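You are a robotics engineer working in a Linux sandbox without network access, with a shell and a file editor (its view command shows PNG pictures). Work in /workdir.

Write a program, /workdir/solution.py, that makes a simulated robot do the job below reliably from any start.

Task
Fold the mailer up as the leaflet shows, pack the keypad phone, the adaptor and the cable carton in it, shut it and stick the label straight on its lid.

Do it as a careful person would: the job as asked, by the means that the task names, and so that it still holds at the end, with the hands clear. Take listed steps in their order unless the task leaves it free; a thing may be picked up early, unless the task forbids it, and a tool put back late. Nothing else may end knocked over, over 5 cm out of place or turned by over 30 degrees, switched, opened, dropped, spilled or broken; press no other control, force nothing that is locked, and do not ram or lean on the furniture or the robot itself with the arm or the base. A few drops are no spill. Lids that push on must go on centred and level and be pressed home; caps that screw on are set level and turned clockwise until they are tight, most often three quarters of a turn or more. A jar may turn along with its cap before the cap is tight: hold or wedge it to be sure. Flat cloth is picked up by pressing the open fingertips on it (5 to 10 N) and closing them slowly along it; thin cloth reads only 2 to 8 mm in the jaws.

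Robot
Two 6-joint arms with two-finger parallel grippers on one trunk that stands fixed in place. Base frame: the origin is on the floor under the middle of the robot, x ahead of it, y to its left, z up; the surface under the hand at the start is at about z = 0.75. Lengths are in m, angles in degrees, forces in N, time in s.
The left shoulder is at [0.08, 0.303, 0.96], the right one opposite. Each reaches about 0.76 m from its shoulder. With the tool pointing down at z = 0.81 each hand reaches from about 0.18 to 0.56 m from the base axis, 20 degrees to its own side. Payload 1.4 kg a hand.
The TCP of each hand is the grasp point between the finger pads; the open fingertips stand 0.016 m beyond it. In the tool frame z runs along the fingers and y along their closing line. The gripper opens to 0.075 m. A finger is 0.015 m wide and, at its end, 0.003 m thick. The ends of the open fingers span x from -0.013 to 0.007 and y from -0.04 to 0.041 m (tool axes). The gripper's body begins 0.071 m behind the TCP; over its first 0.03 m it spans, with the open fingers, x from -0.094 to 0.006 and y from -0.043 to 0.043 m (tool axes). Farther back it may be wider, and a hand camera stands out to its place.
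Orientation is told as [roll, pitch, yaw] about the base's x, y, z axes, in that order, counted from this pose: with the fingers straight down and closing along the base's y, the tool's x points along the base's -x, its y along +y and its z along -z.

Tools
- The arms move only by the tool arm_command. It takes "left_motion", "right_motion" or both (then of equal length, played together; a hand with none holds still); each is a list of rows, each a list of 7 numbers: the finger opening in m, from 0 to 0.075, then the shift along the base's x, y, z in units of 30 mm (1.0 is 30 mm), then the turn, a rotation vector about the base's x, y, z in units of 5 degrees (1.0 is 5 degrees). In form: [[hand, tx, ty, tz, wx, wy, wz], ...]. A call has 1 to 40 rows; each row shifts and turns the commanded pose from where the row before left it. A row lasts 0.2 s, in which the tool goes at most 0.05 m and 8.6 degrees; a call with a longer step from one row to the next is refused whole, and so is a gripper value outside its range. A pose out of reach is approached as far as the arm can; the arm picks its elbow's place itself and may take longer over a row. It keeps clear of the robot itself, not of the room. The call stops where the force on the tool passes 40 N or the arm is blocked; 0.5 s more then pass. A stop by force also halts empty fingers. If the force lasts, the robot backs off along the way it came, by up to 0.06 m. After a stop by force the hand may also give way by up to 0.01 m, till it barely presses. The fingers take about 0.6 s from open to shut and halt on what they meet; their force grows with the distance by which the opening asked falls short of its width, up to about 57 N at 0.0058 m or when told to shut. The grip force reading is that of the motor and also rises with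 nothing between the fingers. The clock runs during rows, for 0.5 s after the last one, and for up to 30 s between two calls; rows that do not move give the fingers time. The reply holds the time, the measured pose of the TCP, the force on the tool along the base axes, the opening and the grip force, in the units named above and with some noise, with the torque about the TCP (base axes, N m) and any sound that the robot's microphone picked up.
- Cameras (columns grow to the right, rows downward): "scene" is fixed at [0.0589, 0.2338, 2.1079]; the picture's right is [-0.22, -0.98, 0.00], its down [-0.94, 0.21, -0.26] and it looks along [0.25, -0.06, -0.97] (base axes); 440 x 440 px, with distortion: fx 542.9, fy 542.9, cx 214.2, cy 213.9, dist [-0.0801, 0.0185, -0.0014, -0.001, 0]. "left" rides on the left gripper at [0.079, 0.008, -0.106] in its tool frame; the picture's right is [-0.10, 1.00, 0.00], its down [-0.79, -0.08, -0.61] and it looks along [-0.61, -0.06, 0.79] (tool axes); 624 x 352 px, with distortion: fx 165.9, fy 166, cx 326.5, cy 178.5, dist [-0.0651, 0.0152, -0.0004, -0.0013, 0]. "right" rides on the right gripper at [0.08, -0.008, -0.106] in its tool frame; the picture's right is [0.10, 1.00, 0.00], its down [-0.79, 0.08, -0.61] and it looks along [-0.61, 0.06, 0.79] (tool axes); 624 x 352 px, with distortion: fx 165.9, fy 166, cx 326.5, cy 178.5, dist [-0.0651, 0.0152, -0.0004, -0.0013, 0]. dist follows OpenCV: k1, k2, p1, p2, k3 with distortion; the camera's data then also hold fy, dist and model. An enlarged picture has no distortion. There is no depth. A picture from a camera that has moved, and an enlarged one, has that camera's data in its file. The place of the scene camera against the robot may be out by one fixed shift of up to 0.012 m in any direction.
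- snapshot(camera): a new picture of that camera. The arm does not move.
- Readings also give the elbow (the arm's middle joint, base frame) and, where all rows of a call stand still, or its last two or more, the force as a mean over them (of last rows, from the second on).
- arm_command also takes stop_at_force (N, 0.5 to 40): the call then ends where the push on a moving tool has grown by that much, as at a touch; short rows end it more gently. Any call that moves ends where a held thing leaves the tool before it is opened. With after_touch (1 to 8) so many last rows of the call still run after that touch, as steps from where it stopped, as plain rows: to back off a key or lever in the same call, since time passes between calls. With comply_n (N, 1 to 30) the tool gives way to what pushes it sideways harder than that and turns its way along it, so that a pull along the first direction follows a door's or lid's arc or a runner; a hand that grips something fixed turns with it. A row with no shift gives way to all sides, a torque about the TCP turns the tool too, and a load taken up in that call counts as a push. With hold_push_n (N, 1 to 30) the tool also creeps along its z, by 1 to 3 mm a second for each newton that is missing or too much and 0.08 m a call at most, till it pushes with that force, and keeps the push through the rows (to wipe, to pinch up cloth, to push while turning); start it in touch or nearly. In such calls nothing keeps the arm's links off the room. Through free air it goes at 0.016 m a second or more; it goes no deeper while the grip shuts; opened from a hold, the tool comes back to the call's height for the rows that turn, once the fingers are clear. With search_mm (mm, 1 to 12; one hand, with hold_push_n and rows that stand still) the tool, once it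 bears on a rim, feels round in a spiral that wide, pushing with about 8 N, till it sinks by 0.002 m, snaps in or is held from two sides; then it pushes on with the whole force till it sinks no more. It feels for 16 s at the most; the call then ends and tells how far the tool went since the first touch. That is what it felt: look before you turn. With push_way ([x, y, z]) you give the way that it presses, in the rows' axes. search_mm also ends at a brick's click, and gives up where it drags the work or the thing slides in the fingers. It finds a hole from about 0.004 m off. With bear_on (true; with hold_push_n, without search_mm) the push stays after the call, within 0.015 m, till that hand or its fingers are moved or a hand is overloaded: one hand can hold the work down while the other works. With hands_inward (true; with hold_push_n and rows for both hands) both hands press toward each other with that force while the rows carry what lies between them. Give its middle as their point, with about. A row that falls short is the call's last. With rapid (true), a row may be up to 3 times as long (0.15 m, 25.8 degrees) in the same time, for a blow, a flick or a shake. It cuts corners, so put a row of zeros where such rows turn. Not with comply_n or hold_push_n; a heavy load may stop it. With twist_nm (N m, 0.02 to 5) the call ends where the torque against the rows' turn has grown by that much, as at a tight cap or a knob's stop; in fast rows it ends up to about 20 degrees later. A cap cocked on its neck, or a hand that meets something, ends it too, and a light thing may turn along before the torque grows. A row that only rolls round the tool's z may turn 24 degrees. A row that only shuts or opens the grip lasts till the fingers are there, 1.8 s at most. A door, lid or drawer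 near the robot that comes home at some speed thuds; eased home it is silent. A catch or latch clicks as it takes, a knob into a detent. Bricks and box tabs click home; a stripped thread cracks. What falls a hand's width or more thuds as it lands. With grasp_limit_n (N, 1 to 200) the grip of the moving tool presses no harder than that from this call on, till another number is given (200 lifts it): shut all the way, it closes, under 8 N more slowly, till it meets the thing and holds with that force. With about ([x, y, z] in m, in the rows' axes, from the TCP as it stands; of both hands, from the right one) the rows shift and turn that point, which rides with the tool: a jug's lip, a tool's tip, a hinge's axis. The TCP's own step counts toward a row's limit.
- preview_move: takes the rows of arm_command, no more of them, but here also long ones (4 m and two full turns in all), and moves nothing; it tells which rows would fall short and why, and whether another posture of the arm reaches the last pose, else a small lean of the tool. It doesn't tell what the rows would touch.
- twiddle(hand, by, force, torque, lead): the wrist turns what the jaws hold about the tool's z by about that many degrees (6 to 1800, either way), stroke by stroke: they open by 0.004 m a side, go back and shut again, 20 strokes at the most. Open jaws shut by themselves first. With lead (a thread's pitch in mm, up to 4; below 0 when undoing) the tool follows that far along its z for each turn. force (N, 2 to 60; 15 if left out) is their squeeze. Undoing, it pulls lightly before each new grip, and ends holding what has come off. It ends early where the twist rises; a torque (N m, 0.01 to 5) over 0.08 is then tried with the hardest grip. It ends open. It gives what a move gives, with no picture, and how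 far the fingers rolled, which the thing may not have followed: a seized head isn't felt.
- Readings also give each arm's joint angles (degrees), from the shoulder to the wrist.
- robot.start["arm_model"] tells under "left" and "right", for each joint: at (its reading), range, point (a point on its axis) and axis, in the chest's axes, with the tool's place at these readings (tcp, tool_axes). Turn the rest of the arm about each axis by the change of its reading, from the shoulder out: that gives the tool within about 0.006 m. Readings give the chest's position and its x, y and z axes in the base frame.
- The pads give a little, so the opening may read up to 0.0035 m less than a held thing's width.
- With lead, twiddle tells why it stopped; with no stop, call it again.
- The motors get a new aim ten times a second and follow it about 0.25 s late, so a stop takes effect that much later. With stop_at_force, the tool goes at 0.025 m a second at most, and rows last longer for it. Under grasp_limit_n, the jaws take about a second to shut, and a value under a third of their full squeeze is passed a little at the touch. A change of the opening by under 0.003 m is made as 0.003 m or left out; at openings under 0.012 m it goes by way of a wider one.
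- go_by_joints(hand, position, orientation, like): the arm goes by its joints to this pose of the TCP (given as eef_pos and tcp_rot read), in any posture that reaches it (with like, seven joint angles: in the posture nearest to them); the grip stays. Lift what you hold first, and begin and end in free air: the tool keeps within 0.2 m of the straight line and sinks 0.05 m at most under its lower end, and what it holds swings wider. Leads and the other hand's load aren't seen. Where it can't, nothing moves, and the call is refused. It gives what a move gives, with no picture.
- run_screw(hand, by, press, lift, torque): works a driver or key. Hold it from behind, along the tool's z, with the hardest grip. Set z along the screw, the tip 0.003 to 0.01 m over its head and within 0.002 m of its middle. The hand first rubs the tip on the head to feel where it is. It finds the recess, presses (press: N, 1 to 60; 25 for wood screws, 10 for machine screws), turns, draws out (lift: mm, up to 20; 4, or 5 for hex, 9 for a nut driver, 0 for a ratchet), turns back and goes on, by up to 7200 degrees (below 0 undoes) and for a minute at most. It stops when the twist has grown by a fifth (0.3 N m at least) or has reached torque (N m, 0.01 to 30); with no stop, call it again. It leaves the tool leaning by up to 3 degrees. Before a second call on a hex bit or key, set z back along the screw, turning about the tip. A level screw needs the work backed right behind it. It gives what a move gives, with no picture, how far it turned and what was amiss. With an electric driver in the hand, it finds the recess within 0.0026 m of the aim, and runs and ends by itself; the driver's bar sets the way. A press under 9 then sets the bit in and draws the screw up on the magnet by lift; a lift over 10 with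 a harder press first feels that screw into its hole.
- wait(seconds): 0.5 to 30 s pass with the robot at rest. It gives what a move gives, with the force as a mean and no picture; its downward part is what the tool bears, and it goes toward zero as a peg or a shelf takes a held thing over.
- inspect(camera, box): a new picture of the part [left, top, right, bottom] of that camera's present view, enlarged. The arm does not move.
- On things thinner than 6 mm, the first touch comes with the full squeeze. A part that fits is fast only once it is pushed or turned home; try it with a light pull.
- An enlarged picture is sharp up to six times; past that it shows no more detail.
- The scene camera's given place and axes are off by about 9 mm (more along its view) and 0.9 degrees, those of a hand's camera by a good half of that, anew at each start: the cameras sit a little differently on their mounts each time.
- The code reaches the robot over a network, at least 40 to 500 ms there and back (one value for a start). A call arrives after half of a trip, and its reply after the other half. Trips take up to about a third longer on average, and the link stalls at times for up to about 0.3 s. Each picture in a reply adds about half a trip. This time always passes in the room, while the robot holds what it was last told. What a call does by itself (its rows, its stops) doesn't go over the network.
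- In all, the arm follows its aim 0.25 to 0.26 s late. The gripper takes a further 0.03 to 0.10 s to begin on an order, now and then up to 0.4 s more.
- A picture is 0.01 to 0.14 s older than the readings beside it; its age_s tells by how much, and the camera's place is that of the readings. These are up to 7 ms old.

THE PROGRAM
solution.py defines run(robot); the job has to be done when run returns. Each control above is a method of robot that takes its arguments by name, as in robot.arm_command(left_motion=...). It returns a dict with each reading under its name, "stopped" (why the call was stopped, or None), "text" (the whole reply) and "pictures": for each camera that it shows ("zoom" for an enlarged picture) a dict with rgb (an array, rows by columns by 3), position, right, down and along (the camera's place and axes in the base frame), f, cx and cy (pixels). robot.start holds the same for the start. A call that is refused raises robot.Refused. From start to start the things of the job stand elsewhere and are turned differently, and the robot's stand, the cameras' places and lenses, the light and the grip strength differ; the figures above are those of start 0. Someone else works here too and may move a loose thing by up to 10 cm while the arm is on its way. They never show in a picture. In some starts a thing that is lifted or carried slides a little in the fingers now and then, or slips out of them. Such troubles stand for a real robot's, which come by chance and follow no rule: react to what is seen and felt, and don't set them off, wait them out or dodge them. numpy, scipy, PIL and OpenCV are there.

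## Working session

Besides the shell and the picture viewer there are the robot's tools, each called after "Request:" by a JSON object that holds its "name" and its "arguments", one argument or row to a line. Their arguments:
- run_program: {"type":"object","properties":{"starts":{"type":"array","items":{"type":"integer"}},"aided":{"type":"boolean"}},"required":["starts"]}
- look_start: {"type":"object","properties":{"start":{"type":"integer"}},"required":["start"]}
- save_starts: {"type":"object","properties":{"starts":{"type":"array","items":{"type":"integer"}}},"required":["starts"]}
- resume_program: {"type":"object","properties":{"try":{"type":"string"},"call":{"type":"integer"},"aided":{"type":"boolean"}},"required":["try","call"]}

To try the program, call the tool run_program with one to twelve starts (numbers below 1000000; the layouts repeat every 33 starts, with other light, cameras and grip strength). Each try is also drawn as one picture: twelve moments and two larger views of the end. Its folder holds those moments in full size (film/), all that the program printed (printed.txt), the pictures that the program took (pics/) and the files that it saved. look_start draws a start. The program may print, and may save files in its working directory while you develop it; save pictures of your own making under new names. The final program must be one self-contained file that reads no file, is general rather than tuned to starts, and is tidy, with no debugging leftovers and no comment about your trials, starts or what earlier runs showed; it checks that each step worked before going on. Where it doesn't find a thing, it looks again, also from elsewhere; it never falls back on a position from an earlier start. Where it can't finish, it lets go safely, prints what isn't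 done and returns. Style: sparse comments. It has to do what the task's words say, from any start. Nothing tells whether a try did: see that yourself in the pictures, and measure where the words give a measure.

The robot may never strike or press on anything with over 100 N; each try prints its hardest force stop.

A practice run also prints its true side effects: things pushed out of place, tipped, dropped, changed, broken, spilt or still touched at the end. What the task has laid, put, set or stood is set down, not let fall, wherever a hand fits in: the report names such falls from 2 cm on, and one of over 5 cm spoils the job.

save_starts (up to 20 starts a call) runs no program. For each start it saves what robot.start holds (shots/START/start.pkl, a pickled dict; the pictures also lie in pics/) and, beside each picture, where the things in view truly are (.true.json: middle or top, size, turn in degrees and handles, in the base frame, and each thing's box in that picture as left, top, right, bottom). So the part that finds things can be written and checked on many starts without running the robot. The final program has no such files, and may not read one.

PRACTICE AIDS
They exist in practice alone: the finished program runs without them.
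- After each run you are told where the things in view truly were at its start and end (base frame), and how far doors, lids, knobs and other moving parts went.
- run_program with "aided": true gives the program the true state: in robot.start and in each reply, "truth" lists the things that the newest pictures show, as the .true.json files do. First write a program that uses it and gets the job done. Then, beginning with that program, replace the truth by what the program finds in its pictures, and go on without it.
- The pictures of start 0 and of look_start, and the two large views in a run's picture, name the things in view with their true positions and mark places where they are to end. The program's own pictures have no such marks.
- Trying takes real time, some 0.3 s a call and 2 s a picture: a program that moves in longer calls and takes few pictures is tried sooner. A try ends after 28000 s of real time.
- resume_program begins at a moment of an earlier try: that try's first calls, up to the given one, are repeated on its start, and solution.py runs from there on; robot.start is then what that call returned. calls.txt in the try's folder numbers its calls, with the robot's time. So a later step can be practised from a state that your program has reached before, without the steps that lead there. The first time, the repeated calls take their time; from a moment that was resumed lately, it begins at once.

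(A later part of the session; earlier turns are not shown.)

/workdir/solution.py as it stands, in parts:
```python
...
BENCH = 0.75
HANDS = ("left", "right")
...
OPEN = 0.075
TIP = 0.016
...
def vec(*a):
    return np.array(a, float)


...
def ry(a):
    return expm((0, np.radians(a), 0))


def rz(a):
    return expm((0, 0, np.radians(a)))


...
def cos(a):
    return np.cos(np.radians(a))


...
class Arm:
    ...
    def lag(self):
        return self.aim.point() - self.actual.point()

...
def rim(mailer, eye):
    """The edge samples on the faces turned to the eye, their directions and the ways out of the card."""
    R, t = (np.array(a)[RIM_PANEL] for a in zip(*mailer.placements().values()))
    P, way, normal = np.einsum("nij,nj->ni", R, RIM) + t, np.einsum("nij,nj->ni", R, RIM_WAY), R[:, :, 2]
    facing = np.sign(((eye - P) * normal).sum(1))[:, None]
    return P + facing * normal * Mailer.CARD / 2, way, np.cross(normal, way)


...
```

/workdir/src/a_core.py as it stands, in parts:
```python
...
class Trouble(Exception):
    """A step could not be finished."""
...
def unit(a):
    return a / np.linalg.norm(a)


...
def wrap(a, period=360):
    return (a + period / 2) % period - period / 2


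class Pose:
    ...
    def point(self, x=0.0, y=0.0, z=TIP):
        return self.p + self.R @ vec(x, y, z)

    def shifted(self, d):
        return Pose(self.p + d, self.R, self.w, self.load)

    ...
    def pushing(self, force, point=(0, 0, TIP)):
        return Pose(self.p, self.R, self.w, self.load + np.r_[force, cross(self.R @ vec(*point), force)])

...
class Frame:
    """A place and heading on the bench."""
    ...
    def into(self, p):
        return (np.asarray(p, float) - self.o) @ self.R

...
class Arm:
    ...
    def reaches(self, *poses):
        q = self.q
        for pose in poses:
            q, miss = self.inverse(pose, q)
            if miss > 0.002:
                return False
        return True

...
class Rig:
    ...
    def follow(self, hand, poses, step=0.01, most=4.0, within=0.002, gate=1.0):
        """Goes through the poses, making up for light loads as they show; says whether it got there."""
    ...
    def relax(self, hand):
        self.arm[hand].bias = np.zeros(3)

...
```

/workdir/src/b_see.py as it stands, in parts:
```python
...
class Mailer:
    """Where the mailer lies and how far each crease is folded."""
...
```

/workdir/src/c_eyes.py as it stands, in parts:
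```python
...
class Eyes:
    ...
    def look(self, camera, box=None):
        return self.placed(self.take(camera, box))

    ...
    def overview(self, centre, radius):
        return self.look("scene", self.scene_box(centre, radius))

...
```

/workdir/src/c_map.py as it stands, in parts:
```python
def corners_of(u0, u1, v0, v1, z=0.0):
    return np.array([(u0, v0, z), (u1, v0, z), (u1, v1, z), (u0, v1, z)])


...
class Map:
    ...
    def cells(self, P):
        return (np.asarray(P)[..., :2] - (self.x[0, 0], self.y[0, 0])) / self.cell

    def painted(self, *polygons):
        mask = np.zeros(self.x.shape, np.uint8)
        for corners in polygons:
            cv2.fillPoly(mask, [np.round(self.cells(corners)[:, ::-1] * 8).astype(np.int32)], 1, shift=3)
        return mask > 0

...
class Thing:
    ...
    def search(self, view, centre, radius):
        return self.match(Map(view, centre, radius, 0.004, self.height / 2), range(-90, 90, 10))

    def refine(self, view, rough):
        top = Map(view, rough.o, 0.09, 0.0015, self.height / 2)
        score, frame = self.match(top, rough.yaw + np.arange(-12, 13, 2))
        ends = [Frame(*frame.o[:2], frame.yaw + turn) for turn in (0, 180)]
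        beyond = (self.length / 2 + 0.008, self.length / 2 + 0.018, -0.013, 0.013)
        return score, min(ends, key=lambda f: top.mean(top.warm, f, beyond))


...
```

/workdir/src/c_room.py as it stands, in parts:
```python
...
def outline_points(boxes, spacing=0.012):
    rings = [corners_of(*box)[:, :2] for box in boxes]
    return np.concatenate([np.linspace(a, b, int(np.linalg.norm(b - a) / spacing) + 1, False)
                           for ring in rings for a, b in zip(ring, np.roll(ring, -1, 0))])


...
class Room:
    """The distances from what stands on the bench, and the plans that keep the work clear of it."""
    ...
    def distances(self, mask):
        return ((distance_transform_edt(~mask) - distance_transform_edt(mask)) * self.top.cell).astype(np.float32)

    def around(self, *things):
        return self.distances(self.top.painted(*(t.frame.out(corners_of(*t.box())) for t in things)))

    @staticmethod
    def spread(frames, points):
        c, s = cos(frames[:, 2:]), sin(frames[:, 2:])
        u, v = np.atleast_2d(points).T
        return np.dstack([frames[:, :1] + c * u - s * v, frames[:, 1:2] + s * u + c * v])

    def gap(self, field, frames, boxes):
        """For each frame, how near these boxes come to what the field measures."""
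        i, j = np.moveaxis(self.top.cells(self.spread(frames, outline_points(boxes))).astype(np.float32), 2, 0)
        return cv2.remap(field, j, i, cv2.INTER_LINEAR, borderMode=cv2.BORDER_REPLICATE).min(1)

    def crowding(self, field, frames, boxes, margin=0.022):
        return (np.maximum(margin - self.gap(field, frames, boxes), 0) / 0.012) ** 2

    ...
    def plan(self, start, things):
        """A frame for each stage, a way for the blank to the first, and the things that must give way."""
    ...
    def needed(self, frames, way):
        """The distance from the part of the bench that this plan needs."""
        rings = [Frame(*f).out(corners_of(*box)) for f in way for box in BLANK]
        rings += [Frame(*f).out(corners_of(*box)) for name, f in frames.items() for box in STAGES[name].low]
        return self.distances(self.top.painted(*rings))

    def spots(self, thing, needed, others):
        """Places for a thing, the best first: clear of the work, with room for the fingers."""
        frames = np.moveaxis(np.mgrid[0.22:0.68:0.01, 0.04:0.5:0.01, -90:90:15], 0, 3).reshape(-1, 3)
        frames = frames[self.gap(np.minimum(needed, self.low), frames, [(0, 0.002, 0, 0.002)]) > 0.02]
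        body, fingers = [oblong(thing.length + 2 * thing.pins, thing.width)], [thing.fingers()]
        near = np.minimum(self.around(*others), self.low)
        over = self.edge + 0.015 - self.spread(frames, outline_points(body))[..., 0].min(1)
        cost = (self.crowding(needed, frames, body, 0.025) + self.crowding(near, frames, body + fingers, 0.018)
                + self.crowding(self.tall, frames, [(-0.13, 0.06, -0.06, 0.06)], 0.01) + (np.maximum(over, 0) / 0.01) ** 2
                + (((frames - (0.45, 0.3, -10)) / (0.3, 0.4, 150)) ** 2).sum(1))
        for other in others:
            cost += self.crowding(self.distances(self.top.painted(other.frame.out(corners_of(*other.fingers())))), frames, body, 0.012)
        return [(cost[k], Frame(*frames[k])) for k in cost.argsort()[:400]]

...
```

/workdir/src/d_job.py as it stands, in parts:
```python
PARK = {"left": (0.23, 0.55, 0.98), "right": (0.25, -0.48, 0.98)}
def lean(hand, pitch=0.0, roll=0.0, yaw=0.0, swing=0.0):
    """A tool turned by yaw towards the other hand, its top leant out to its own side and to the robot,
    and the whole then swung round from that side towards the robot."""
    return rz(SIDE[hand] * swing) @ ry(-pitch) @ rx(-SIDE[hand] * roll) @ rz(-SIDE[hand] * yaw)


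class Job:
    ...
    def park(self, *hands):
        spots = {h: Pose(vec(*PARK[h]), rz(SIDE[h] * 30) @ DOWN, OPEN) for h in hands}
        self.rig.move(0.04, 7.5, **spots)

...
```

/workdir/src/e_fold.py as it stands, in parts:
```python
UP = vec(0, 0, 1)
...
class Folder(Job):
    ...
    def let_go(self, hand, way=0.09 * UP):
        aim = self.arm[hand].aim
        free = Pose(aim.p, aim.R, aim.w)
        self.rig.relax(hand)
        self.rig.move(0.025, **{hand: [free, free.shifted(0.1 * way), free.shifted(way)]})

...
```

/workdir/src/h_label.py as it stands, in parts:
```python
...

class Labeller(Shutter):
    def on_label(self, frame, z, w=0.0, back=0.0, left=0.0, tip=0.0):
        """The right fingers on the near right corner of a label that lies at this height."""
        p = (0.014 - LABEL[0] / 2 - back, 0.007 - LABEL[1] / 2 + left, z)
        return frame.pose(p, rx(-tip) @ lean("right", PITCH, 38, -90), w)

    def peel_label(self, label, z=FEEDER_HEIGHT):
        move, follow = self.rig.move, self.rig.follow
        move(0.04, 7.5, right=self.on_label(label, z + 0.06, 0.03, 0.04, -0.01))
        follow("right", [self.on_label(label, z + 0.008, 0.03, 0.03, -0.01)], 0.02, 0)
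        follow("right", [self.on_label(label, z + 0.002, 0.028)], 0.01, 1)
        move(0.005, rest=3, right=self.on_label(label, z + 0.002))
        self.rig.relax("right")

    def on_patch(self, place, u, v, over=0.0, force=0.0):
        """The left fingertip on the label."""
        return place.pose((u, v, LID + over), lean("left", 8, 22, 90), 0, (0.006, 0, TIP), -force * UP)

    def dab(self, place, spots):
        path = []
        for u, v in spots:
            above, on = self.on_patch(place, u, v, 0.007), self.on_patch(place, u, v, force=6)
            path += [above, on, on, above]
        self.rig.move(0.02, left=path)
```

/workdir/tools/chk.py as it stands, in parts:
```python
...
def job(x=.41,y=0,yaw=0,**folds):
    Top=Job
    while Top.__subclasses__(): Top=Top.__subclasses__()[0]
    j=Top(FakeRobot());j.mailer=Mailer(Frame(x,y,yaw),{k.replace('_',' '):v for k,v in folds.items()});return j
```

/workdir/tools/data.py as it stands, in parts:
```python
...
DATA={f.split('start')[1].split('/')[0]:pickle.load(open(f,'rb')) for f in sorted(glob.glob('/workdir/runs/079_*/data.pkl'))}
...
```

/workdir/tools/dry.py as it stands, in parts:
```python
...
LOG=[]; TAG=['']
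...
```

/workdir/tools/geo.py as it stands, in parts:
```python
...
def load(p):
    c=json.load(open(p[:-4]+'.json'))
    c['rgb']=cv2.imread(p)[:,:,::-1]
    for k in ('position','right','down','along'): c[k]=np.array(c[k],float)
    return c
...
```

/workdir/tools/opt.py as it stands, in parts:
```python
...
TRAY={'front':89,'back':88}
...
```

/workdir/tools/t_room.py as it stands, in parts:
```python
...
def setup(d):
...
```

```bash
cd /workdir && cat > src/g_pack.py <<'E'


def hand_cloud(w):
    """Points on the fingers, the gripper and its camera, in the tool frame."""
    rings = [(corners_of(x, 0.006, *sorted((s * w / 2, s * (w / 2 + t)))), z) for s in (1, -1)
             for z, x, t in ((TIP, -0.005, 0.003), (0.004, -0.016, 0.006), (-0.009, -0.028, 0.009), (-0.034, -0.055, 0.017))]
    rings += [(corners_of(-0.094, 0.006, -0.045, 0.045), z) for z in (-0.06, -0.083)]
    rings += [(corners_of(-0.075, 0.1, -0.025, 0.025), z) for z in (-0.1, -0.135)]
    rings += [(corners_of(-0.08, 0, -0.045, 0.045), z) for z in (-0.17, -0.21)]
    return np.concatenate([np.linspace(a, b, int(np.linalg.norm(b - a) / 0.015) + 1, False) + (0, 0, z)
                           for ring, z in rings for a, b in zip(ring, np.roll(ring, -1, 0))])


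SHOULDER = vec(0.06, 0.3)
# where each thing goes in the tray: u, v, the height of what it lies on, and the heading of the hand
BERTHS = {"keypad phone": (0.002, 0, 0.003, -90), "adaptor": (0.007, -0.031, 0.02, 0), "cable carton": (0.007, 0.031, 0.02, 0)}


def turned(frame, turn, along=0.0):
    return Frame(*frame.out((along, 0, 0))[:2], frame.yaw + turn)


class Packer(Shutter):
    def spot(self, thing, view, centre, radius):
        score, rough = thing.search(view, centre, radius)
        fine, frame = thing.refine(view, rough)
        return frame if max(score, fine) > 0.78 else None

    def locate(self, thing):
        """Looks for the thing where it was, then over the whole bench."""
        near = [(thing.frame.o, 0.16)] if thing.frame else []
        for centre, radius in near + [(vec(0.48, 0.28, BENCH), 0.3), (vec(0.48, -0.1, BENCH), 0.35)]:
            frame = self.spot(thing, self.eyes.overview(centre, radius), centre, radius)
            if frame:
                thing.frame = frame
                return True
        return False

    def astride(self, frame, tilt, w, z=0.0):
        return frame.pose((0, 0, z + 0.005), ry(-tilt), w)

    def room_for(self, pose, thing):
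        """How near the hand comes to anything but this thing."""
        P = hand_cloud(pose.w) @ pose.R.T + pose.p
        walls = rim(self.mailer, pose.p)[0]
        gaps = [self.room.clearance(P), cKDTree(np.r_[walls[walls[:, 2] > BENCH + 0.012], np.zeros((1, 3))]).query(P)[0].min() - 0.004]
        for other in self.things:
            if other is not thing:
                u0, u1, v0, v1 = other.box()
                u, v, z = other.frame.into(P).T
                gaps.append(np.max([u0 - u, u - u1, v0 - v, v - v1, z - other.height], 0).min())
        return min(gaps)

    def can_reach(self, *poses):
        clear = all(min(p.point(0.096, 0, -0.12)[0] - 0.175, p.point(-0.02, 0, -0.06)[0] - 0.22) > 0 for p in poses)
        return clear and self.arm["left"].reaches(*poses)

    def grasp_cost(self, thing, frame, tilt):
        """How awkward it is to take or set down the thing with the hand heading along this frame."""
        pose = self.astride(frame, tilt, min(OPEN, thing.width + 0.024))
        gap = self.room_for(pose, thing)
        if gap < 0.001 or not self.can_reach(pose.shifted(0.075 * UP), pose.shifted(0.004 * pose.R[:, 2])):
            return np.inf
        return (max(0.012 - gap, 0) / 0.005) ** 2 + ((tilt - 30) / 14) ** 2

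    def grasps(self, thing, frame, tilts=(-10, 0, 10, 20, 27, 33, 39, 44)):
        found = [(self.grasp_cost(thing, turned(frame, turn), tilt), turn, tilt) for turn in (0, 180) for tilt in tilts]
        return sorted(g for g in found if g[0] < np.inf)

    def packing_grasps(self, thing, frame):
        return self.grasps(thing, frame, (27, 33, 39, 44) if BERTHS[thing.name][3] == 0 else (5, 15, 27, 33, 39, 44))

    def swing(self, frames, tilt, w, z):
        """Poses from over one frame to over the next, with the wrist turned the way that it can go."""
        way = []
        for a, b in zip(frames, frames[1:]):
            bearings = [np.degrees(np.arctan2(*(f.o[:2] - SHOULDER)[::-1])) for f in (a, b)]
            yaws = [bearing + wrap(f.yaw - bearing) for f, bearing in zip((a, b), bearings)]
            way += [self.astride(Frame(*(a.o + s * (b.o - a.o))[:2], np.interp(s, (0, 1), yaws)), tilt, w, z) for s in (0, 0.5, 1)]
        return way

    def holds(self, thing):
        return -0.008 < self.arm["left"].reading.w - thing.width < 0.005

    def pick(self, thing, turn, tilt):
        """Takes the thing, unless the hand's camera shows that it is not where it was."""
        move, arm, w = self.rig.move, self.arm["left"], min(OPEN, thing.width + 0.024)
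        frame = turned(thing.frame, turn)
        move(0.04, 7.5, left=self.swing([Frame(*PARK["left"][:2], 30), frame], tilt, w, 0.13)[1:])
        move(0.02, left=self.astride(frame, tilt, w, 0.065))
        seen = self.spot(thing, self.eyes.look("left"), frame.o, 0.09)
        if seen is None or np.linalg.norm(seen.o - frame.o) > 0.02 or abs(wrap(seen.yaw - frame.yaw, 180)) > 14:
            return False
        frame = Frame(*(seen.o + frame.o)[:2] / 2, frame.yaw + wrap(seen.yaw - frame.yaw, 180) / 2)
        self.rig.follow("left", [self.astride(frame, tilt, w, 0.03)], 0.015, 1)
        move(0.01, left=self.astride(frame, tilt, w))
        self.rig.relax("left")
        if arm.lag[2] > -0.009:
            move(1, rest=5, options={"grasp_limit_n": 24}, left=self.astride(frame, tilt, 0))
        if self.holds(thing):
            move(0.02, left=self.astride(frame, tilt, 0, 0.07))
            return self.holds(thing)
        move(1, rest=2, left=self.astride(frame, tilt, w, 0.002))
        return False

    def set_down(self, thing, frames, tilt, high, low):
        move = self.rig.move
        move(0.03, 7.5, left=self.swing(frames, tilt, 0, high))
        if not self.holds(thing):
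            return False
        self.rig.follow("left", [self.astride(frames[-1], tilt, 0, high - 0.015)], 0.015, 1)
        move(0.012, left=self.astride(frames[-1], tilt, 0, low - 0.003))
        self.rig.relax("left")
        held = self.holds(thing)
        move(1, rest=2, left=self.astride(frames[-1], tilt, thing.width + 0.009, low - 0.001))
        move(0.015, left=self.astride(frames[-1], tilt, thing.width + 0.009, high))
        return held

    def withdraw(self):
        self.rig.move(0.03, options={"grasp_limit_n": 200}, left=self.arm["left"].aim.shifted(0.04 * UP))
        self.park("left")

    def shift(self, thing, needed):
        """Moves the thing to a free place from which it can be packed."""
        others = [t for t in self.things if t is not thing]
        grasps = self.grasps(thing, thing.frame)
        if not grasps:
            return self.draw(thing)
        plans = []
        for cost, place in self.room.spots(thing, needed, others):
            if plans and cost > min(plans)[0]:
                break
            if self.packing_grasps(thing, place):
                plans += [(cost + (c + self.grasp_cost(thing, place, tilt)) / 3, turn, tilt, *place.o[:2], place.yaw) for c, turn, tilt in grasps[:3]]
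                plans = [p for p in plans if p[0] < np.inf]
        if not plans:
            raise Trouble(f"there is no free place for the {thing.name}")
        _, turn, tilt, *place = min(plans)
        done = self.pick(thing, turn, tilt) and self.set_down(thing, [turned(thing.frame, turn), Frame(*place)], tilt, 0.06, 0)
        if done:
            thing.frame = turned(Frame(*place), turn)
        self.withdraw()
        return done

    def draw(self, thing):
        """Slides the thing under a fingertip to where it can be taken."""
        start, near = thing.frame, np.minimum(self.room.low, self.room.around(*(t for t in self.things if t is not thing)))
        shifts = np.moveaxis(np.mgrid[-0.16:0.161:0.02, -0.16:0.161:0.02], 0, 2).reshape(-1, 2)
        lengths = np.linalg.norm(shifts, axis=1)
        cost = 10 * lengths + sum(self.room.crowding(near, np.c_[start.o[:2] + s * shifts, np.full(len(shifts), start.yaw)], [thing.box()], 0.012)
                                  for s in (0.25, 0.5, 0.75, 1))
        for k in cost.argsort()[:120]:
            ends = [Frame(*(start.o[:2] + s * shifts[k]), start.yaw) for s in (1, 0.8)]
            if lengths[k] < 0.03 or not all(self.grasps(thing, end, (20, 33, 39)) for end in ends):
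                continue
            for pitch, yaw in ((30, 0), (42, 0), (15, 0), (0, 0), (42, 90), (52, 90), (60, 90), (0, 90)):
                turn = rz(np.degrees(np.arctan2(*(start.o[:2] - SHOULDER)[::-1])) - start.yaw) @ lean("left", pitch, 0, yaw)
                first = start.pose((0, 0, thing.height + 0.002), turn, 0)
                last, pull = first.shifted(ends[0].o - start.o), 2.5 * unit(ends[0].o - start.o)
                if self.can_reach(first.shifted(0.05 * UP), first.shifted(0.01 * first.R[:, 2]), last) and min(self.room_for(p, thing) for p in (first, last)) > 0.003:
                    self.rig.move(0.04, 7.5, left=[first.shifted(0.12 * UP - 0.06 * first.R[:, 2]), first.shifted(0.05 * UP)])
                    self.rig.follow("left", [first.shifted(0.012 * UP)], 0.015, 1)
                    self.rig.move(0.01, left=[first, first.pushing(-4 * UP), first.pushing(pull - 4 * UP), last.pushing(pull - 4 * UP), last.pushing(-3 * UP)])
                    self.let_go("left", 0.06 * UP)
                    self.withdraw()
                    thing.frame = ends[0]
                    return False
        raise Trouble(f"the {thing.name} is out of reach")

    def in_tray(self, thing):
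        return (abs(self.frame.into(thing.frame.o)[:2]) < (0.05, 0.085)).all()

    def pack(self, thing):
        u, v, z, heading = BERTHS[thing.name]
        for _ in range(7):
            if not self.locate(thing):
                raise Trouble(f"the {thing.name} is not to be seen")
            if self.in_tray(thing):
                break
            grasps = self.packing_grasps(thing, thing.frame)
            if not grasps:
                self.shift(thing, self.room.needed({"right": (*self.frame.o[:2], self.frame.yaw)}, []))
                continue
            _, turn, tilt = grasps[0]
            berth = turned(Frame(*self.frame.out((u, v, 0))[:2], self.frame.yaw + heading), 0, -cos(turn) * thing.pins / 2)
            beside = Frame(*self.frame.out((u - 0.01, 0.2, 0))[:2], berth.yaw / 2)
            done = self.pick(thing, turn, tilt) and self.set_down(thing, [turned(thing.frame, turn), beside, berth], tilt, 0.09, z)
            self.rig.move(0.03, 7.5, left=self.astride(beside, tilt, OPEN, 0.13)) if done else None
            self.withdraw()
            if done:
                break
        else:
            raise Trouble(f"the {thing.name} could not be packed")
        self.things.remove(thing)
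E
sed -i 's/^class Labeller(Shutter)/class Labeller(Packer)/' src/h_label.py
python3 - <<'P'
import re
s=open('/workdir/src/c_room.py').read()
s=s.replace('''    def around(self, *things):
        return self.distances(self.top.painted(*(t.frame.out(corners_of(*t.box())) for t in things)))
''','''    def around(self, *things):
        return self.distances(self.top.painted(*(t.frame.out(corners_of(*t.box())) for t in things)))

    def read(self, field, P):
        i, j = np.moveaxis(self.top.cells(P).astype(np.float32), 2, 0)
        return cv2.remap(field, j, i, cv2.INTER_LINEAR, borderMode=cv2.BORDER_REPLICATE)

    def clearance(self, P):
        return min(np.maximum(self.read(field, P[None]), P[:, 2] - BENCH - height).min()
                   for field, height in ((self.low, 0.016), (self.tall, 0.2)))
''')
s=s.replace('''        i, j = np.moveaxis(self.top.cells(self.spread(frames, outline_points(boxes))).astype(np.float32), 2, 0)
        return cv2.remap(field, j, i, cv2.INTER_LINEAR, borderMode=cv2.BORDER_REPLICATE).min(1)
''','''        return self.read(field, self.spread(frames, outline_points(boxes))).min(1)
''')
s=s.replace('''        return ((distance_transform_edt(~mask)''','''        mask[0, 0] = True
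        return ((distance_transform_edt(~mask)''')
s=s.replace("self.crowding(near, frames, body + fingers, 0.018)","8 * self.crowding(near, frames, body + fingers, 0.016)")
open('/workdir/src/c_room.py','w').write(s)
P
cat > tools/t_pack.py <<'E'
exec(open('/workdir/tools/t_room.py').read()); 
_argv=sys.argv; sys.argv=['x']; exec(open('/workdir/tools/dry.py').read().split("exec(open('/workdir/tools/opt.py').read())")[1]); sys.argv=_argv
import json
def truth(s):
    T={}
    for f in glob.glob(f'/workdir/shots/{s}/pics/*.true.json'):
        d=json.load(open(f)); d=d if isinstance(d,list) else d.get('things',d)
        for t in d: T[t['name']]=t
    return T
Packer.pick=lambda s,t,a,b:(print('     pick',t.name[:3],a,b,end=' '),True)[1]
Packer.locate=lambda s,t:True
Packer.holds=lambda s,t:True
for k,d in DATA.items():
    v,m,T,L,out=setup(d); t0=time.time(); room=Room(v,m,T,L); c,frames,way,moved=room.plan(m.frame,T)
    j=object.__new__(Packer); j.__dict__.update(job().__dict__); j.room=room; j.things=T; j.mailer=m; j.park(*HANDS)
    print(k,*['%s %.2f %.2f %.0f'%(t.name[:3],*t.frame.o[:2],t.frame.yaw) for t in T])
    need=room.needed(frames,way)
    try:
        for t in moved:
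            for i in range(3):
                r=j.shift(t,need); print('  -> shift' if r else '  -> draw',t.name[:3],t.frame.o[:2],round(t.frame.yaw),'%.1fs'%(time.time()-t0))
                if r: break
        j.mailer=Mailer(Frame(.41,-.02,0),TRAY); del LOG[:]
        for t in list(T): j.pack(t); print(' packed from',t.frame.o[:2],'miss %.0f'%(1000*max(l[4] for l in LOG)),'%.1fs'%(time.time()-t0)); del LOG[:]
    except Trouble as e: print('TROUBLE',e)
E
sed -n 60,70p tools/chk.py; cd tools && timeout 560 python3 t_pack.py
```

```text
def job(x=.41,y=0,yaw=0,**folds):
    Top=Job
    while Top.__subclasses__(): Top=Top.__subclasses__()[0]
    j=Top(FakeRobot());j.mailer=Mailer(Frame(x,y,yaw),{k.replace('_',' '):v for k,v in folds.items()});return j
101 key 0.40 0.12 22 ada 0.52 0.22 220 cab 0.75 0.08 28
     pick key 0 27   -> shift key [0.63 0.18] -30 4.1s
     pick key 0 27  packed from [0.63 0.18] miss 0 4.3s
     pick ada 180 27  packed from [0.524 0.22 ] miss 0 4.4s
     pick cab 0 39  packed from [0.627 0.158] miss 0 14.6s
103 key 0.24 0.24 64 ada 0.48 0.20 106 cab 0.35 0.29 28
     pick key 180 27   -> shift key [0.54 0.25] 150 3.9s
     pick ada 180 27   -> shift ada [0.26 0.28] 240 5.4s
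     pick cab 0 33   -> shift cab [0.46 0.39] 15 5.7s
     pick key 180 27  packed from [0.54 0.25] miss 0 5.8s
     pick ada 180 27  packed from [0.26 0.28] miss 0 6.0s
     pick cab 0 33  packed from [0.46 0.39] miss 0 6.1s
104 key 0.22 0.31 -94 ada 0.34 0.36 -90 cab 0.51 0.24 -94
     pick key 0 27   -> shift key [0.61 0.29] 0 3.7s
     pick ada 0 27   -> shift ada [0.36 0.36] 0 3.9s
     pick cab 180 33   -> shift cab [0.45 0.36] 180 4.3s
     pick key 0 27  packed from [0.61 0.29] miss 0 4.5s
     pick ada 0 27  packed from [0.36 0.36] miss 0 4.6s
     pick cab 180 33  packed from [0.45 0.36] miss 0 4.6s
108 key 0.43 0.34 -56 ada 0.55 0.28 -44 cab 0.54 0.18 196
     pick key 0 27   -> shift key [0.49 0.36] -30 3.7s
     pick cab 180 27   -> shift cab [0.64 0.31] 180 4.1s
     pick key 0 27  packed from [0.49 0.36] miss 0 4.3s
     pick ada 0 27  packed from [0.553 0.282] miss 0 4.4s
     pick cab 180 27  packed from [0.64 0.31] miss 0 4.5s
109 key 0.32 0.17 78 ada 0.51 0.19 94 cab 0.41 0.19 84
     pick key 180 33   -> shift key [0.64 0.19] 150 4.2s
     pick ada 0 27   -> shift ada [0.53 0.26] 15 4.4s
     pick cab 0 27   -> shift cab [0.3  0.26] -75 4.7s
     pick key 180 33  packed from [0.64 0.19] miss 0 4.7s
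     pick ada 0 27  packed from [0.53 0.26] miss 0 4.8s
     pick cab 0 27  packed from [0.3  0.26] miss 0 4.9s
116 key 0.40 0.39 -70 ada 0.42 0.27 256 cab 0.58 0.38 -36
     pick ada 0 27   -> shift ada [0.49 0.41] -60 3.5s
     pick key 0 27  packed from [0.404 0.395] miss 0 3.7s
     pick ada 0 27  packed from [0.49 0.41] miss 0 3.9s
     pick cab 0 27  packed from [0.583 0.383] miss 0 4.0s
118 key 0.29 0.13 78 ada 0.59 0.19 108 cab 0.40 0.27 -60
     pick key 180 27   -> shift key [0.27 0.26] 255 4.1s
     pick cab 0 27   -> shift cab [0.48 0.27] -45 4.3s
     pick key 0 27  packed from [0.27 0.26] miss 0 4.4s
     pick ada 180 20      pick ada 180 27  packed from [0.43 0.2 ] miss 0 42.3s
     pick cab 0 27  packed from [0.48 0.27] miss 0 42.4s
119 key 0.48 0.38 26 ada 0.62 0.24 10 cab 0.69 0.35 4
     pick key 0 27  packed from [0.482 0.379] miss 0 2.7s
     pick ada 0 27  packed from [0.623 0.238] miss 0 2.9s
     pick cab 0 39  packed from [0.686 0.348] miss 0 3.1s
120 key 0.44 0.21 -54 ada 0.57 0.12 184 cab 0.56 0.20 72
     pick key 0 33   -> shift key [0.67 0.19] 0 4.5s
     pick ada 180 33   -> shift ada [0.49 0.26] 180 5.2s
     pick cab 0 27   -> shift cab [0.27 0.26] -90 5.6s
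     pick key 0 33  packed from [0.67 0.19] miss 4 5.9s
     pick ada 180 27  packed from [0.49 0.26] miss 0 6.0s
     pick cab 0 27  packed from [0.27 0.26] miss 0 6.2s
125 key 0.45 0.27 60 ada 0.56 0.20 238 cab 0.66 0.28 226
     pick key 0 27   -> shift key [0.54 0.29] -30 4.2s
     pick ada 180 39   -> shift ada [0.67 0.19] 195 5.9s
     pick key 0 27  packed from [0.54 0.29] miss 0 6.1s
     pick ada 180 39  packed from [0.67 0.19] miss 0 6.3s
     pick cab 180 39  packed from [0.661 0.282] miss 3 6.5s
127 key 0.37 0.29 72 ada 0.49 0.39 -26 cab 0.62 0.27 214
     pick key 0 27   -> shift key [0.39 0.37] 0 3.6s
     pick key 0 27  packed from [0.39 0.37] miss 0 3.7s
     pick ada 0 27  packed from [0.49  0.386] miss 0 3.8s
     pick cab 180 27  packed from [0.619 0.268] miss 0 4.0s
131 key 0.39 0.37 20 ada 0.51 0.48 -22 cab 0.59 0.36 -76
     pick key 0 27  packed from [0.388 0.374] miss 0 3.2s
     pick ada 0 27  packed from [0.513 0.476] miss 0 3.3s
     pick cab 0 27  packed from [0.587 0.318] miss 4 4.2s
```

```bash
cd /workdir && ls runs | tail -30 | tr '\n' ' '; ls runs/062*; for r in 037 041 053 058 062 064 067 068 075 076 077; do f=$(ls -d runs/${r}_*|head -1); echo "### $r"; ls $f/*.py >/dev/null 2>&1 && sed -n '/^STATE=/,$p' $f/*.py | tail -n +2 | cut -c1-260; done
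```

```text
061_start22 062_start22 063_start22 064_start22 065_start22 066_start22 067_start22 068_start22 069_start22 070_start22 071_start22 072_start22 073_start22 074_start22 075_start22 076_start22 077_start22 078_start22 079_start101 079_start103 079_start104 079_start108 079_start109 079_start116 079_start118 079_start119 079_start120 079_start125 079_start127 079_start131 calls.txt
ck_left.pkl
ck_moved.pkl
ck_tray.pkl
ck_up.pkl
film
film.png
pics
printed.txt
solution.py
### 037
def run(robot):
    j=begin(robot)
    QUIET[0]=True
    j.park(*HANDS); j.find_blank()
    j.calibrate(j.frame,ROUGH)
    j.drag([Frame(0.417,0.015,0)],{h:(0,SIDE[h]*0.085) for h in HANDS}); print(j.find_blank(),j.frame.o,j.frame.yaw)
    j.calibrate(j.frame,FINE); print(j.frame.o,j.frame.yaw)
    say('cal'); ckpt('cal'); QUIET[0]=False
    j.pry_front(); ckpt('pried')
    j.crack_back(); ckpt('cracked')
    j.raise_back(); ckpt('back'); zoom((0.03,0,0.08),0.25)
### 041
def run(robot):
    j=begin(robot)
    QUIET[0]=True
    j.crack_back(); ckpt('cracked'); QUIET[0]=False
    j.raise_back(); ckpt('back'); zoom((0.03,0,0.08),0.25)
### 053
def run(robot):
    j=begin(robot)
    QUIET[0]=True
    j.raise_back(); j.park(*HANDS); j.track('front','back','lid'); ckpt('back')
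    j.take_front('right'); j.track('back'); ckpt('held')
    j.fold_ear('left','back'); j.fold_ear('left','front'); j.park('left'); j.track('back','left back ear','left front ear')
    j.stand_back(); say('stood'); ckpt('ears')
    j.raise_side('left'); say('up'); ckpt('up')
    QUIET[0]=False
    j.roll_side('left'); j.park('left'); ckpt('left'); zoom()
### 058
def run(robot):
    j=begin(robot)
    j.stand_front('right',87)
    j.clamp_ears('left')
    QUIET[0]=True
    j.release('right'); say('alone','left'); ckpt('clamp')
    j.fold_ear('right','back'); say('be'); j.fold_ear('right','front'); say('fe')
    j.take_ears('right'); say('taken','right'); j.release('left'); say('released','right'); ckpt('right')
    j.raise_side('left'); say('up'); ckpt('up')
    QUIET[0]=False
    j.roll_side('left'); j.park('left'); ckpt('left'); zoom()
### 062
def run(robot):
    j=begin(robot)
    QUIET[0]=True
    j.roll_side('left'); say('rolled','left'); j.release('right'); j.park('right'); ckpt('left')
    QUIET[0]=False
    j.mailer.folds|={'right front ear':92,'right back ear':90}
    j.carry('left',Frame(0.40,0.10,0)); j.track('back'); ckpt('moved')
    j.raise_side('right'); ckpt('up'); j.roll_side('right'); j.release('right'); j.release('left'); j.park(*HANDS); ckpt('tray'); j.track('back','lid')
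### 064
def run(robot):
    j=begin(robot); ONLY[:]=['lid','tuck','back wall']
    j.mailer.folds|={'front':89,'back':87,'lid':0}
    QUIET[0]=1; j.hold_front('left'); QUIET[0]=0; j.fold_tuck(); ckpt('tuck'); j.fold_wing('right'); QUIET[0]=1; j.park('right'); j.release('left',0.026); j.park('left')
    j.hold_front('right'); j.fold_wing('left'); say('wing'); j.park('left'); j.release('right',0.026); j.park('right'); zoom((0,0,.08)); ckpt('wings')
    QUIET[0]=0; j.mailer.folds|={'back':88,'lid':0,'tuck':SPY.parts['mailer tuck flap']['now']}
    j.shut_lid(); zoom((0,0,.08)); ckpt('cup')
### 067
def run(robot):
    j=begin(robot); ONLY[:]=['lid','tuck','back wall']
    j.rig.move(left=j.on_front('left',90,0,.044,v=.045,roll=48).pushing(-15*UP))
    j.fold_wing('right'); QUIET[0]=1; j.park('right'); j.release('left',0.026); j.park('left')
    j.hold_front('right'); QUIET[0]=0; j.fold_wing('left'); QUIET[0]=1; j.park('left'); j.release('right',0.026); j.park('right'); zoom((0,0,.08)); ckpt('wings')
    if min(SPY.parts['mailer %s lid wing'%h]['now'] for h in HANDS)<80: return
    QUIET[0]=0; j.mailer.folds|={'back':89,'lid':0,'tuck':SPY.parts['mailer tuck flap']['now']}
    j.shut_lid(); ckpt('cup'); j.press_lid(); j.park('left'); zoom(); say('end'); ckpt('shut')
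### 068
def run(robot):
    j=begin(robot); ONLY[:]=['lid','tuck','back wall']
    j.rig.follow('left',[j.on_corner(27,116,push=2),j.on_corner(20,114,push=2)],most=3,within=.004)
    j.press_lid(); j.rig.robot.wait(seconds=3); say('up'); j.park('left'); zoom(); say('end'); ckpt('shut')
    j.eyes.overview(vec(.544,-.313,.82),.1)
### 075
def lab(t=''):
    l=SPY.parts['label']; print(t,'   label',l['centre'],l['yaw'],l['tilt'],l['foot_top_z'],SPY.parts.get('label feeder',{}).get('centre'),j_.rig.reply['right_grasp_force'],j_.rig.reply['right_width'])
def run(robot):
    global j_
    j=j_=begin(robot); ONLY[:]=['zzz']
    cheat((.011,-.004)); L=Frame(.544-.011,-.313+.004,-16); j.label=L
    move,follow=j.rig.move,j.rig.follow; Z=FEEDER+.007; c=L.out((0,0,.08)); box=(246,70,426,210)
    move(0.04, 7.5, right=j.on_label(L, Z + 0.06, 0.03, 0.04, -0.01)); j.eyes.look('right',box)
    j.peel_label(L,Z); lab(); j.eyes.look('right',box)
    for z,b,l,t in ((.01,0,0,0),(.022,-.003,.003,5),(.036,-.006,.008,10),(.05,-.008,.014,14),(.065,-.01,.02,14),(.08,-.01,.026,10),(.1,0,.03,0)):
        move(.008,right=j.on_label(L,Z+z,0,b,l,t)); lab()
    j.eyes.overview(c,.12)
    B=Frame(*j.frame.out((0,-.005,0))[:2],j.frame.yaw)
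    move(.03,right=[j.on_label(B,.16),j.on_label(B,LID+.05)]); lab(); j.eyes.look('right',box); zoom((0,0,.07),.12); ckpt('over')
### 076
def lab(t=''):
    l=SPY.parts['label']; print(t,'   label',l['centre'],l['yaw'],l['tilt'],l['foot_top_z'],j_.rig.reply['right_grasp_force'],j_.rig.reply['right_width'])
def run(robot):
    global j_
    j=j_=begin(robot); ONLY[:]=['zzz']
    move,follow=j.rig.move,j.rig.follow; box=(246,70,426,210)
    B=Frame(*j.frame.out((0,-.005,0))[:2],j.frame.yaw)
    move(.01,right=j.on_label(B,LID+.052,0,-.008,0,-8)); lab(); zoom((0,0,.07),.11)
    for z,b,t in ((.04,-.010,-8),(.03,-.009,-7),(.02,-.005,-4),(.01,-.0015,0),(.004,0,0)):
        move(.006,right=j.on_label(B,LID+z,0,b,0,t)); lab()
    j.eyes.look('right',box); zoom((0,0,.07),.11); ckpt('laid')
    move(.006,rest=1,right=j.on_label(B,LID+.011,.016,-.004)); lab(); j.eyes.look('right',box)
    move(.006,right=j.on_label(B,LID+.011,.016,.008,-.012)); lab()
    move(.01,right=j.on_label(B,LID+.02,.016,.025,-.03)); lab()
    move(.03,right=j.on_label(B,LID+.06,.016,.04,-.04)); lab(); j.eyes.look('right',box)
    zoom((0,0,.07),.11); ckpt('free')
### 077
def lab(t=''):
    l=SPY.parts['label']; print(t,'   label',l['centre'],l['yaw'],l['tilt'],l['foot_top_z'],j_.rig.reply['right_grasp_force'],j_.rig.reply['right_width'])
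def run(robot):
    global j_
    j=j_=begin(robot); ONLY[:]=['zzz']
    move,follow=j.rig.move,j.rig.follow; box=(246,70,426,210)
    B=Frame(*j.frame.out((0,-.005,0))[:2],j.frame.yaw); P=Frame(*B.out((.007,.001,0))[:2],B.yaw)
    move(.04,7.5,left=j.on_patch(P,.013,.036,.08)); follow('left',[j.on_patch(P,.013,.036,.008)],.02,0)
    j.dab(P,[(.013,.036),(.0,.018),(.013,0)]); lab()
    move(.01,left=[j.on_patch(P,0,0,.007),j.on_patch(P,0,0,0,12)]); zoom((0,0,.07),.11)
    move(.006,rest=1,right=j.on_label(B,LID+.014,.016,-.006)); lab(); j.eyes.look('right',box)
    for b,l in ((.004,-.006),(.012,-.014),(.025,-.03)):
        move(.006,right=j.on_label(B,LID+.014,.016,b,l)); lab()
    move(.03,right=j.on_label(B,LID+.06,.016,.04,-.06)); lab(); j.eyes.look('right',box)
    j.park('right')
    ckpt('free')
    j.dab(P,[(.0128*u*(-1)**v,.018*v) for v in range(2,-3,-1) for u in range(-2,3)]); lab()
    j.let_go('left'); j.park('left'); zoom((0,0,.07),.11); lab()
```

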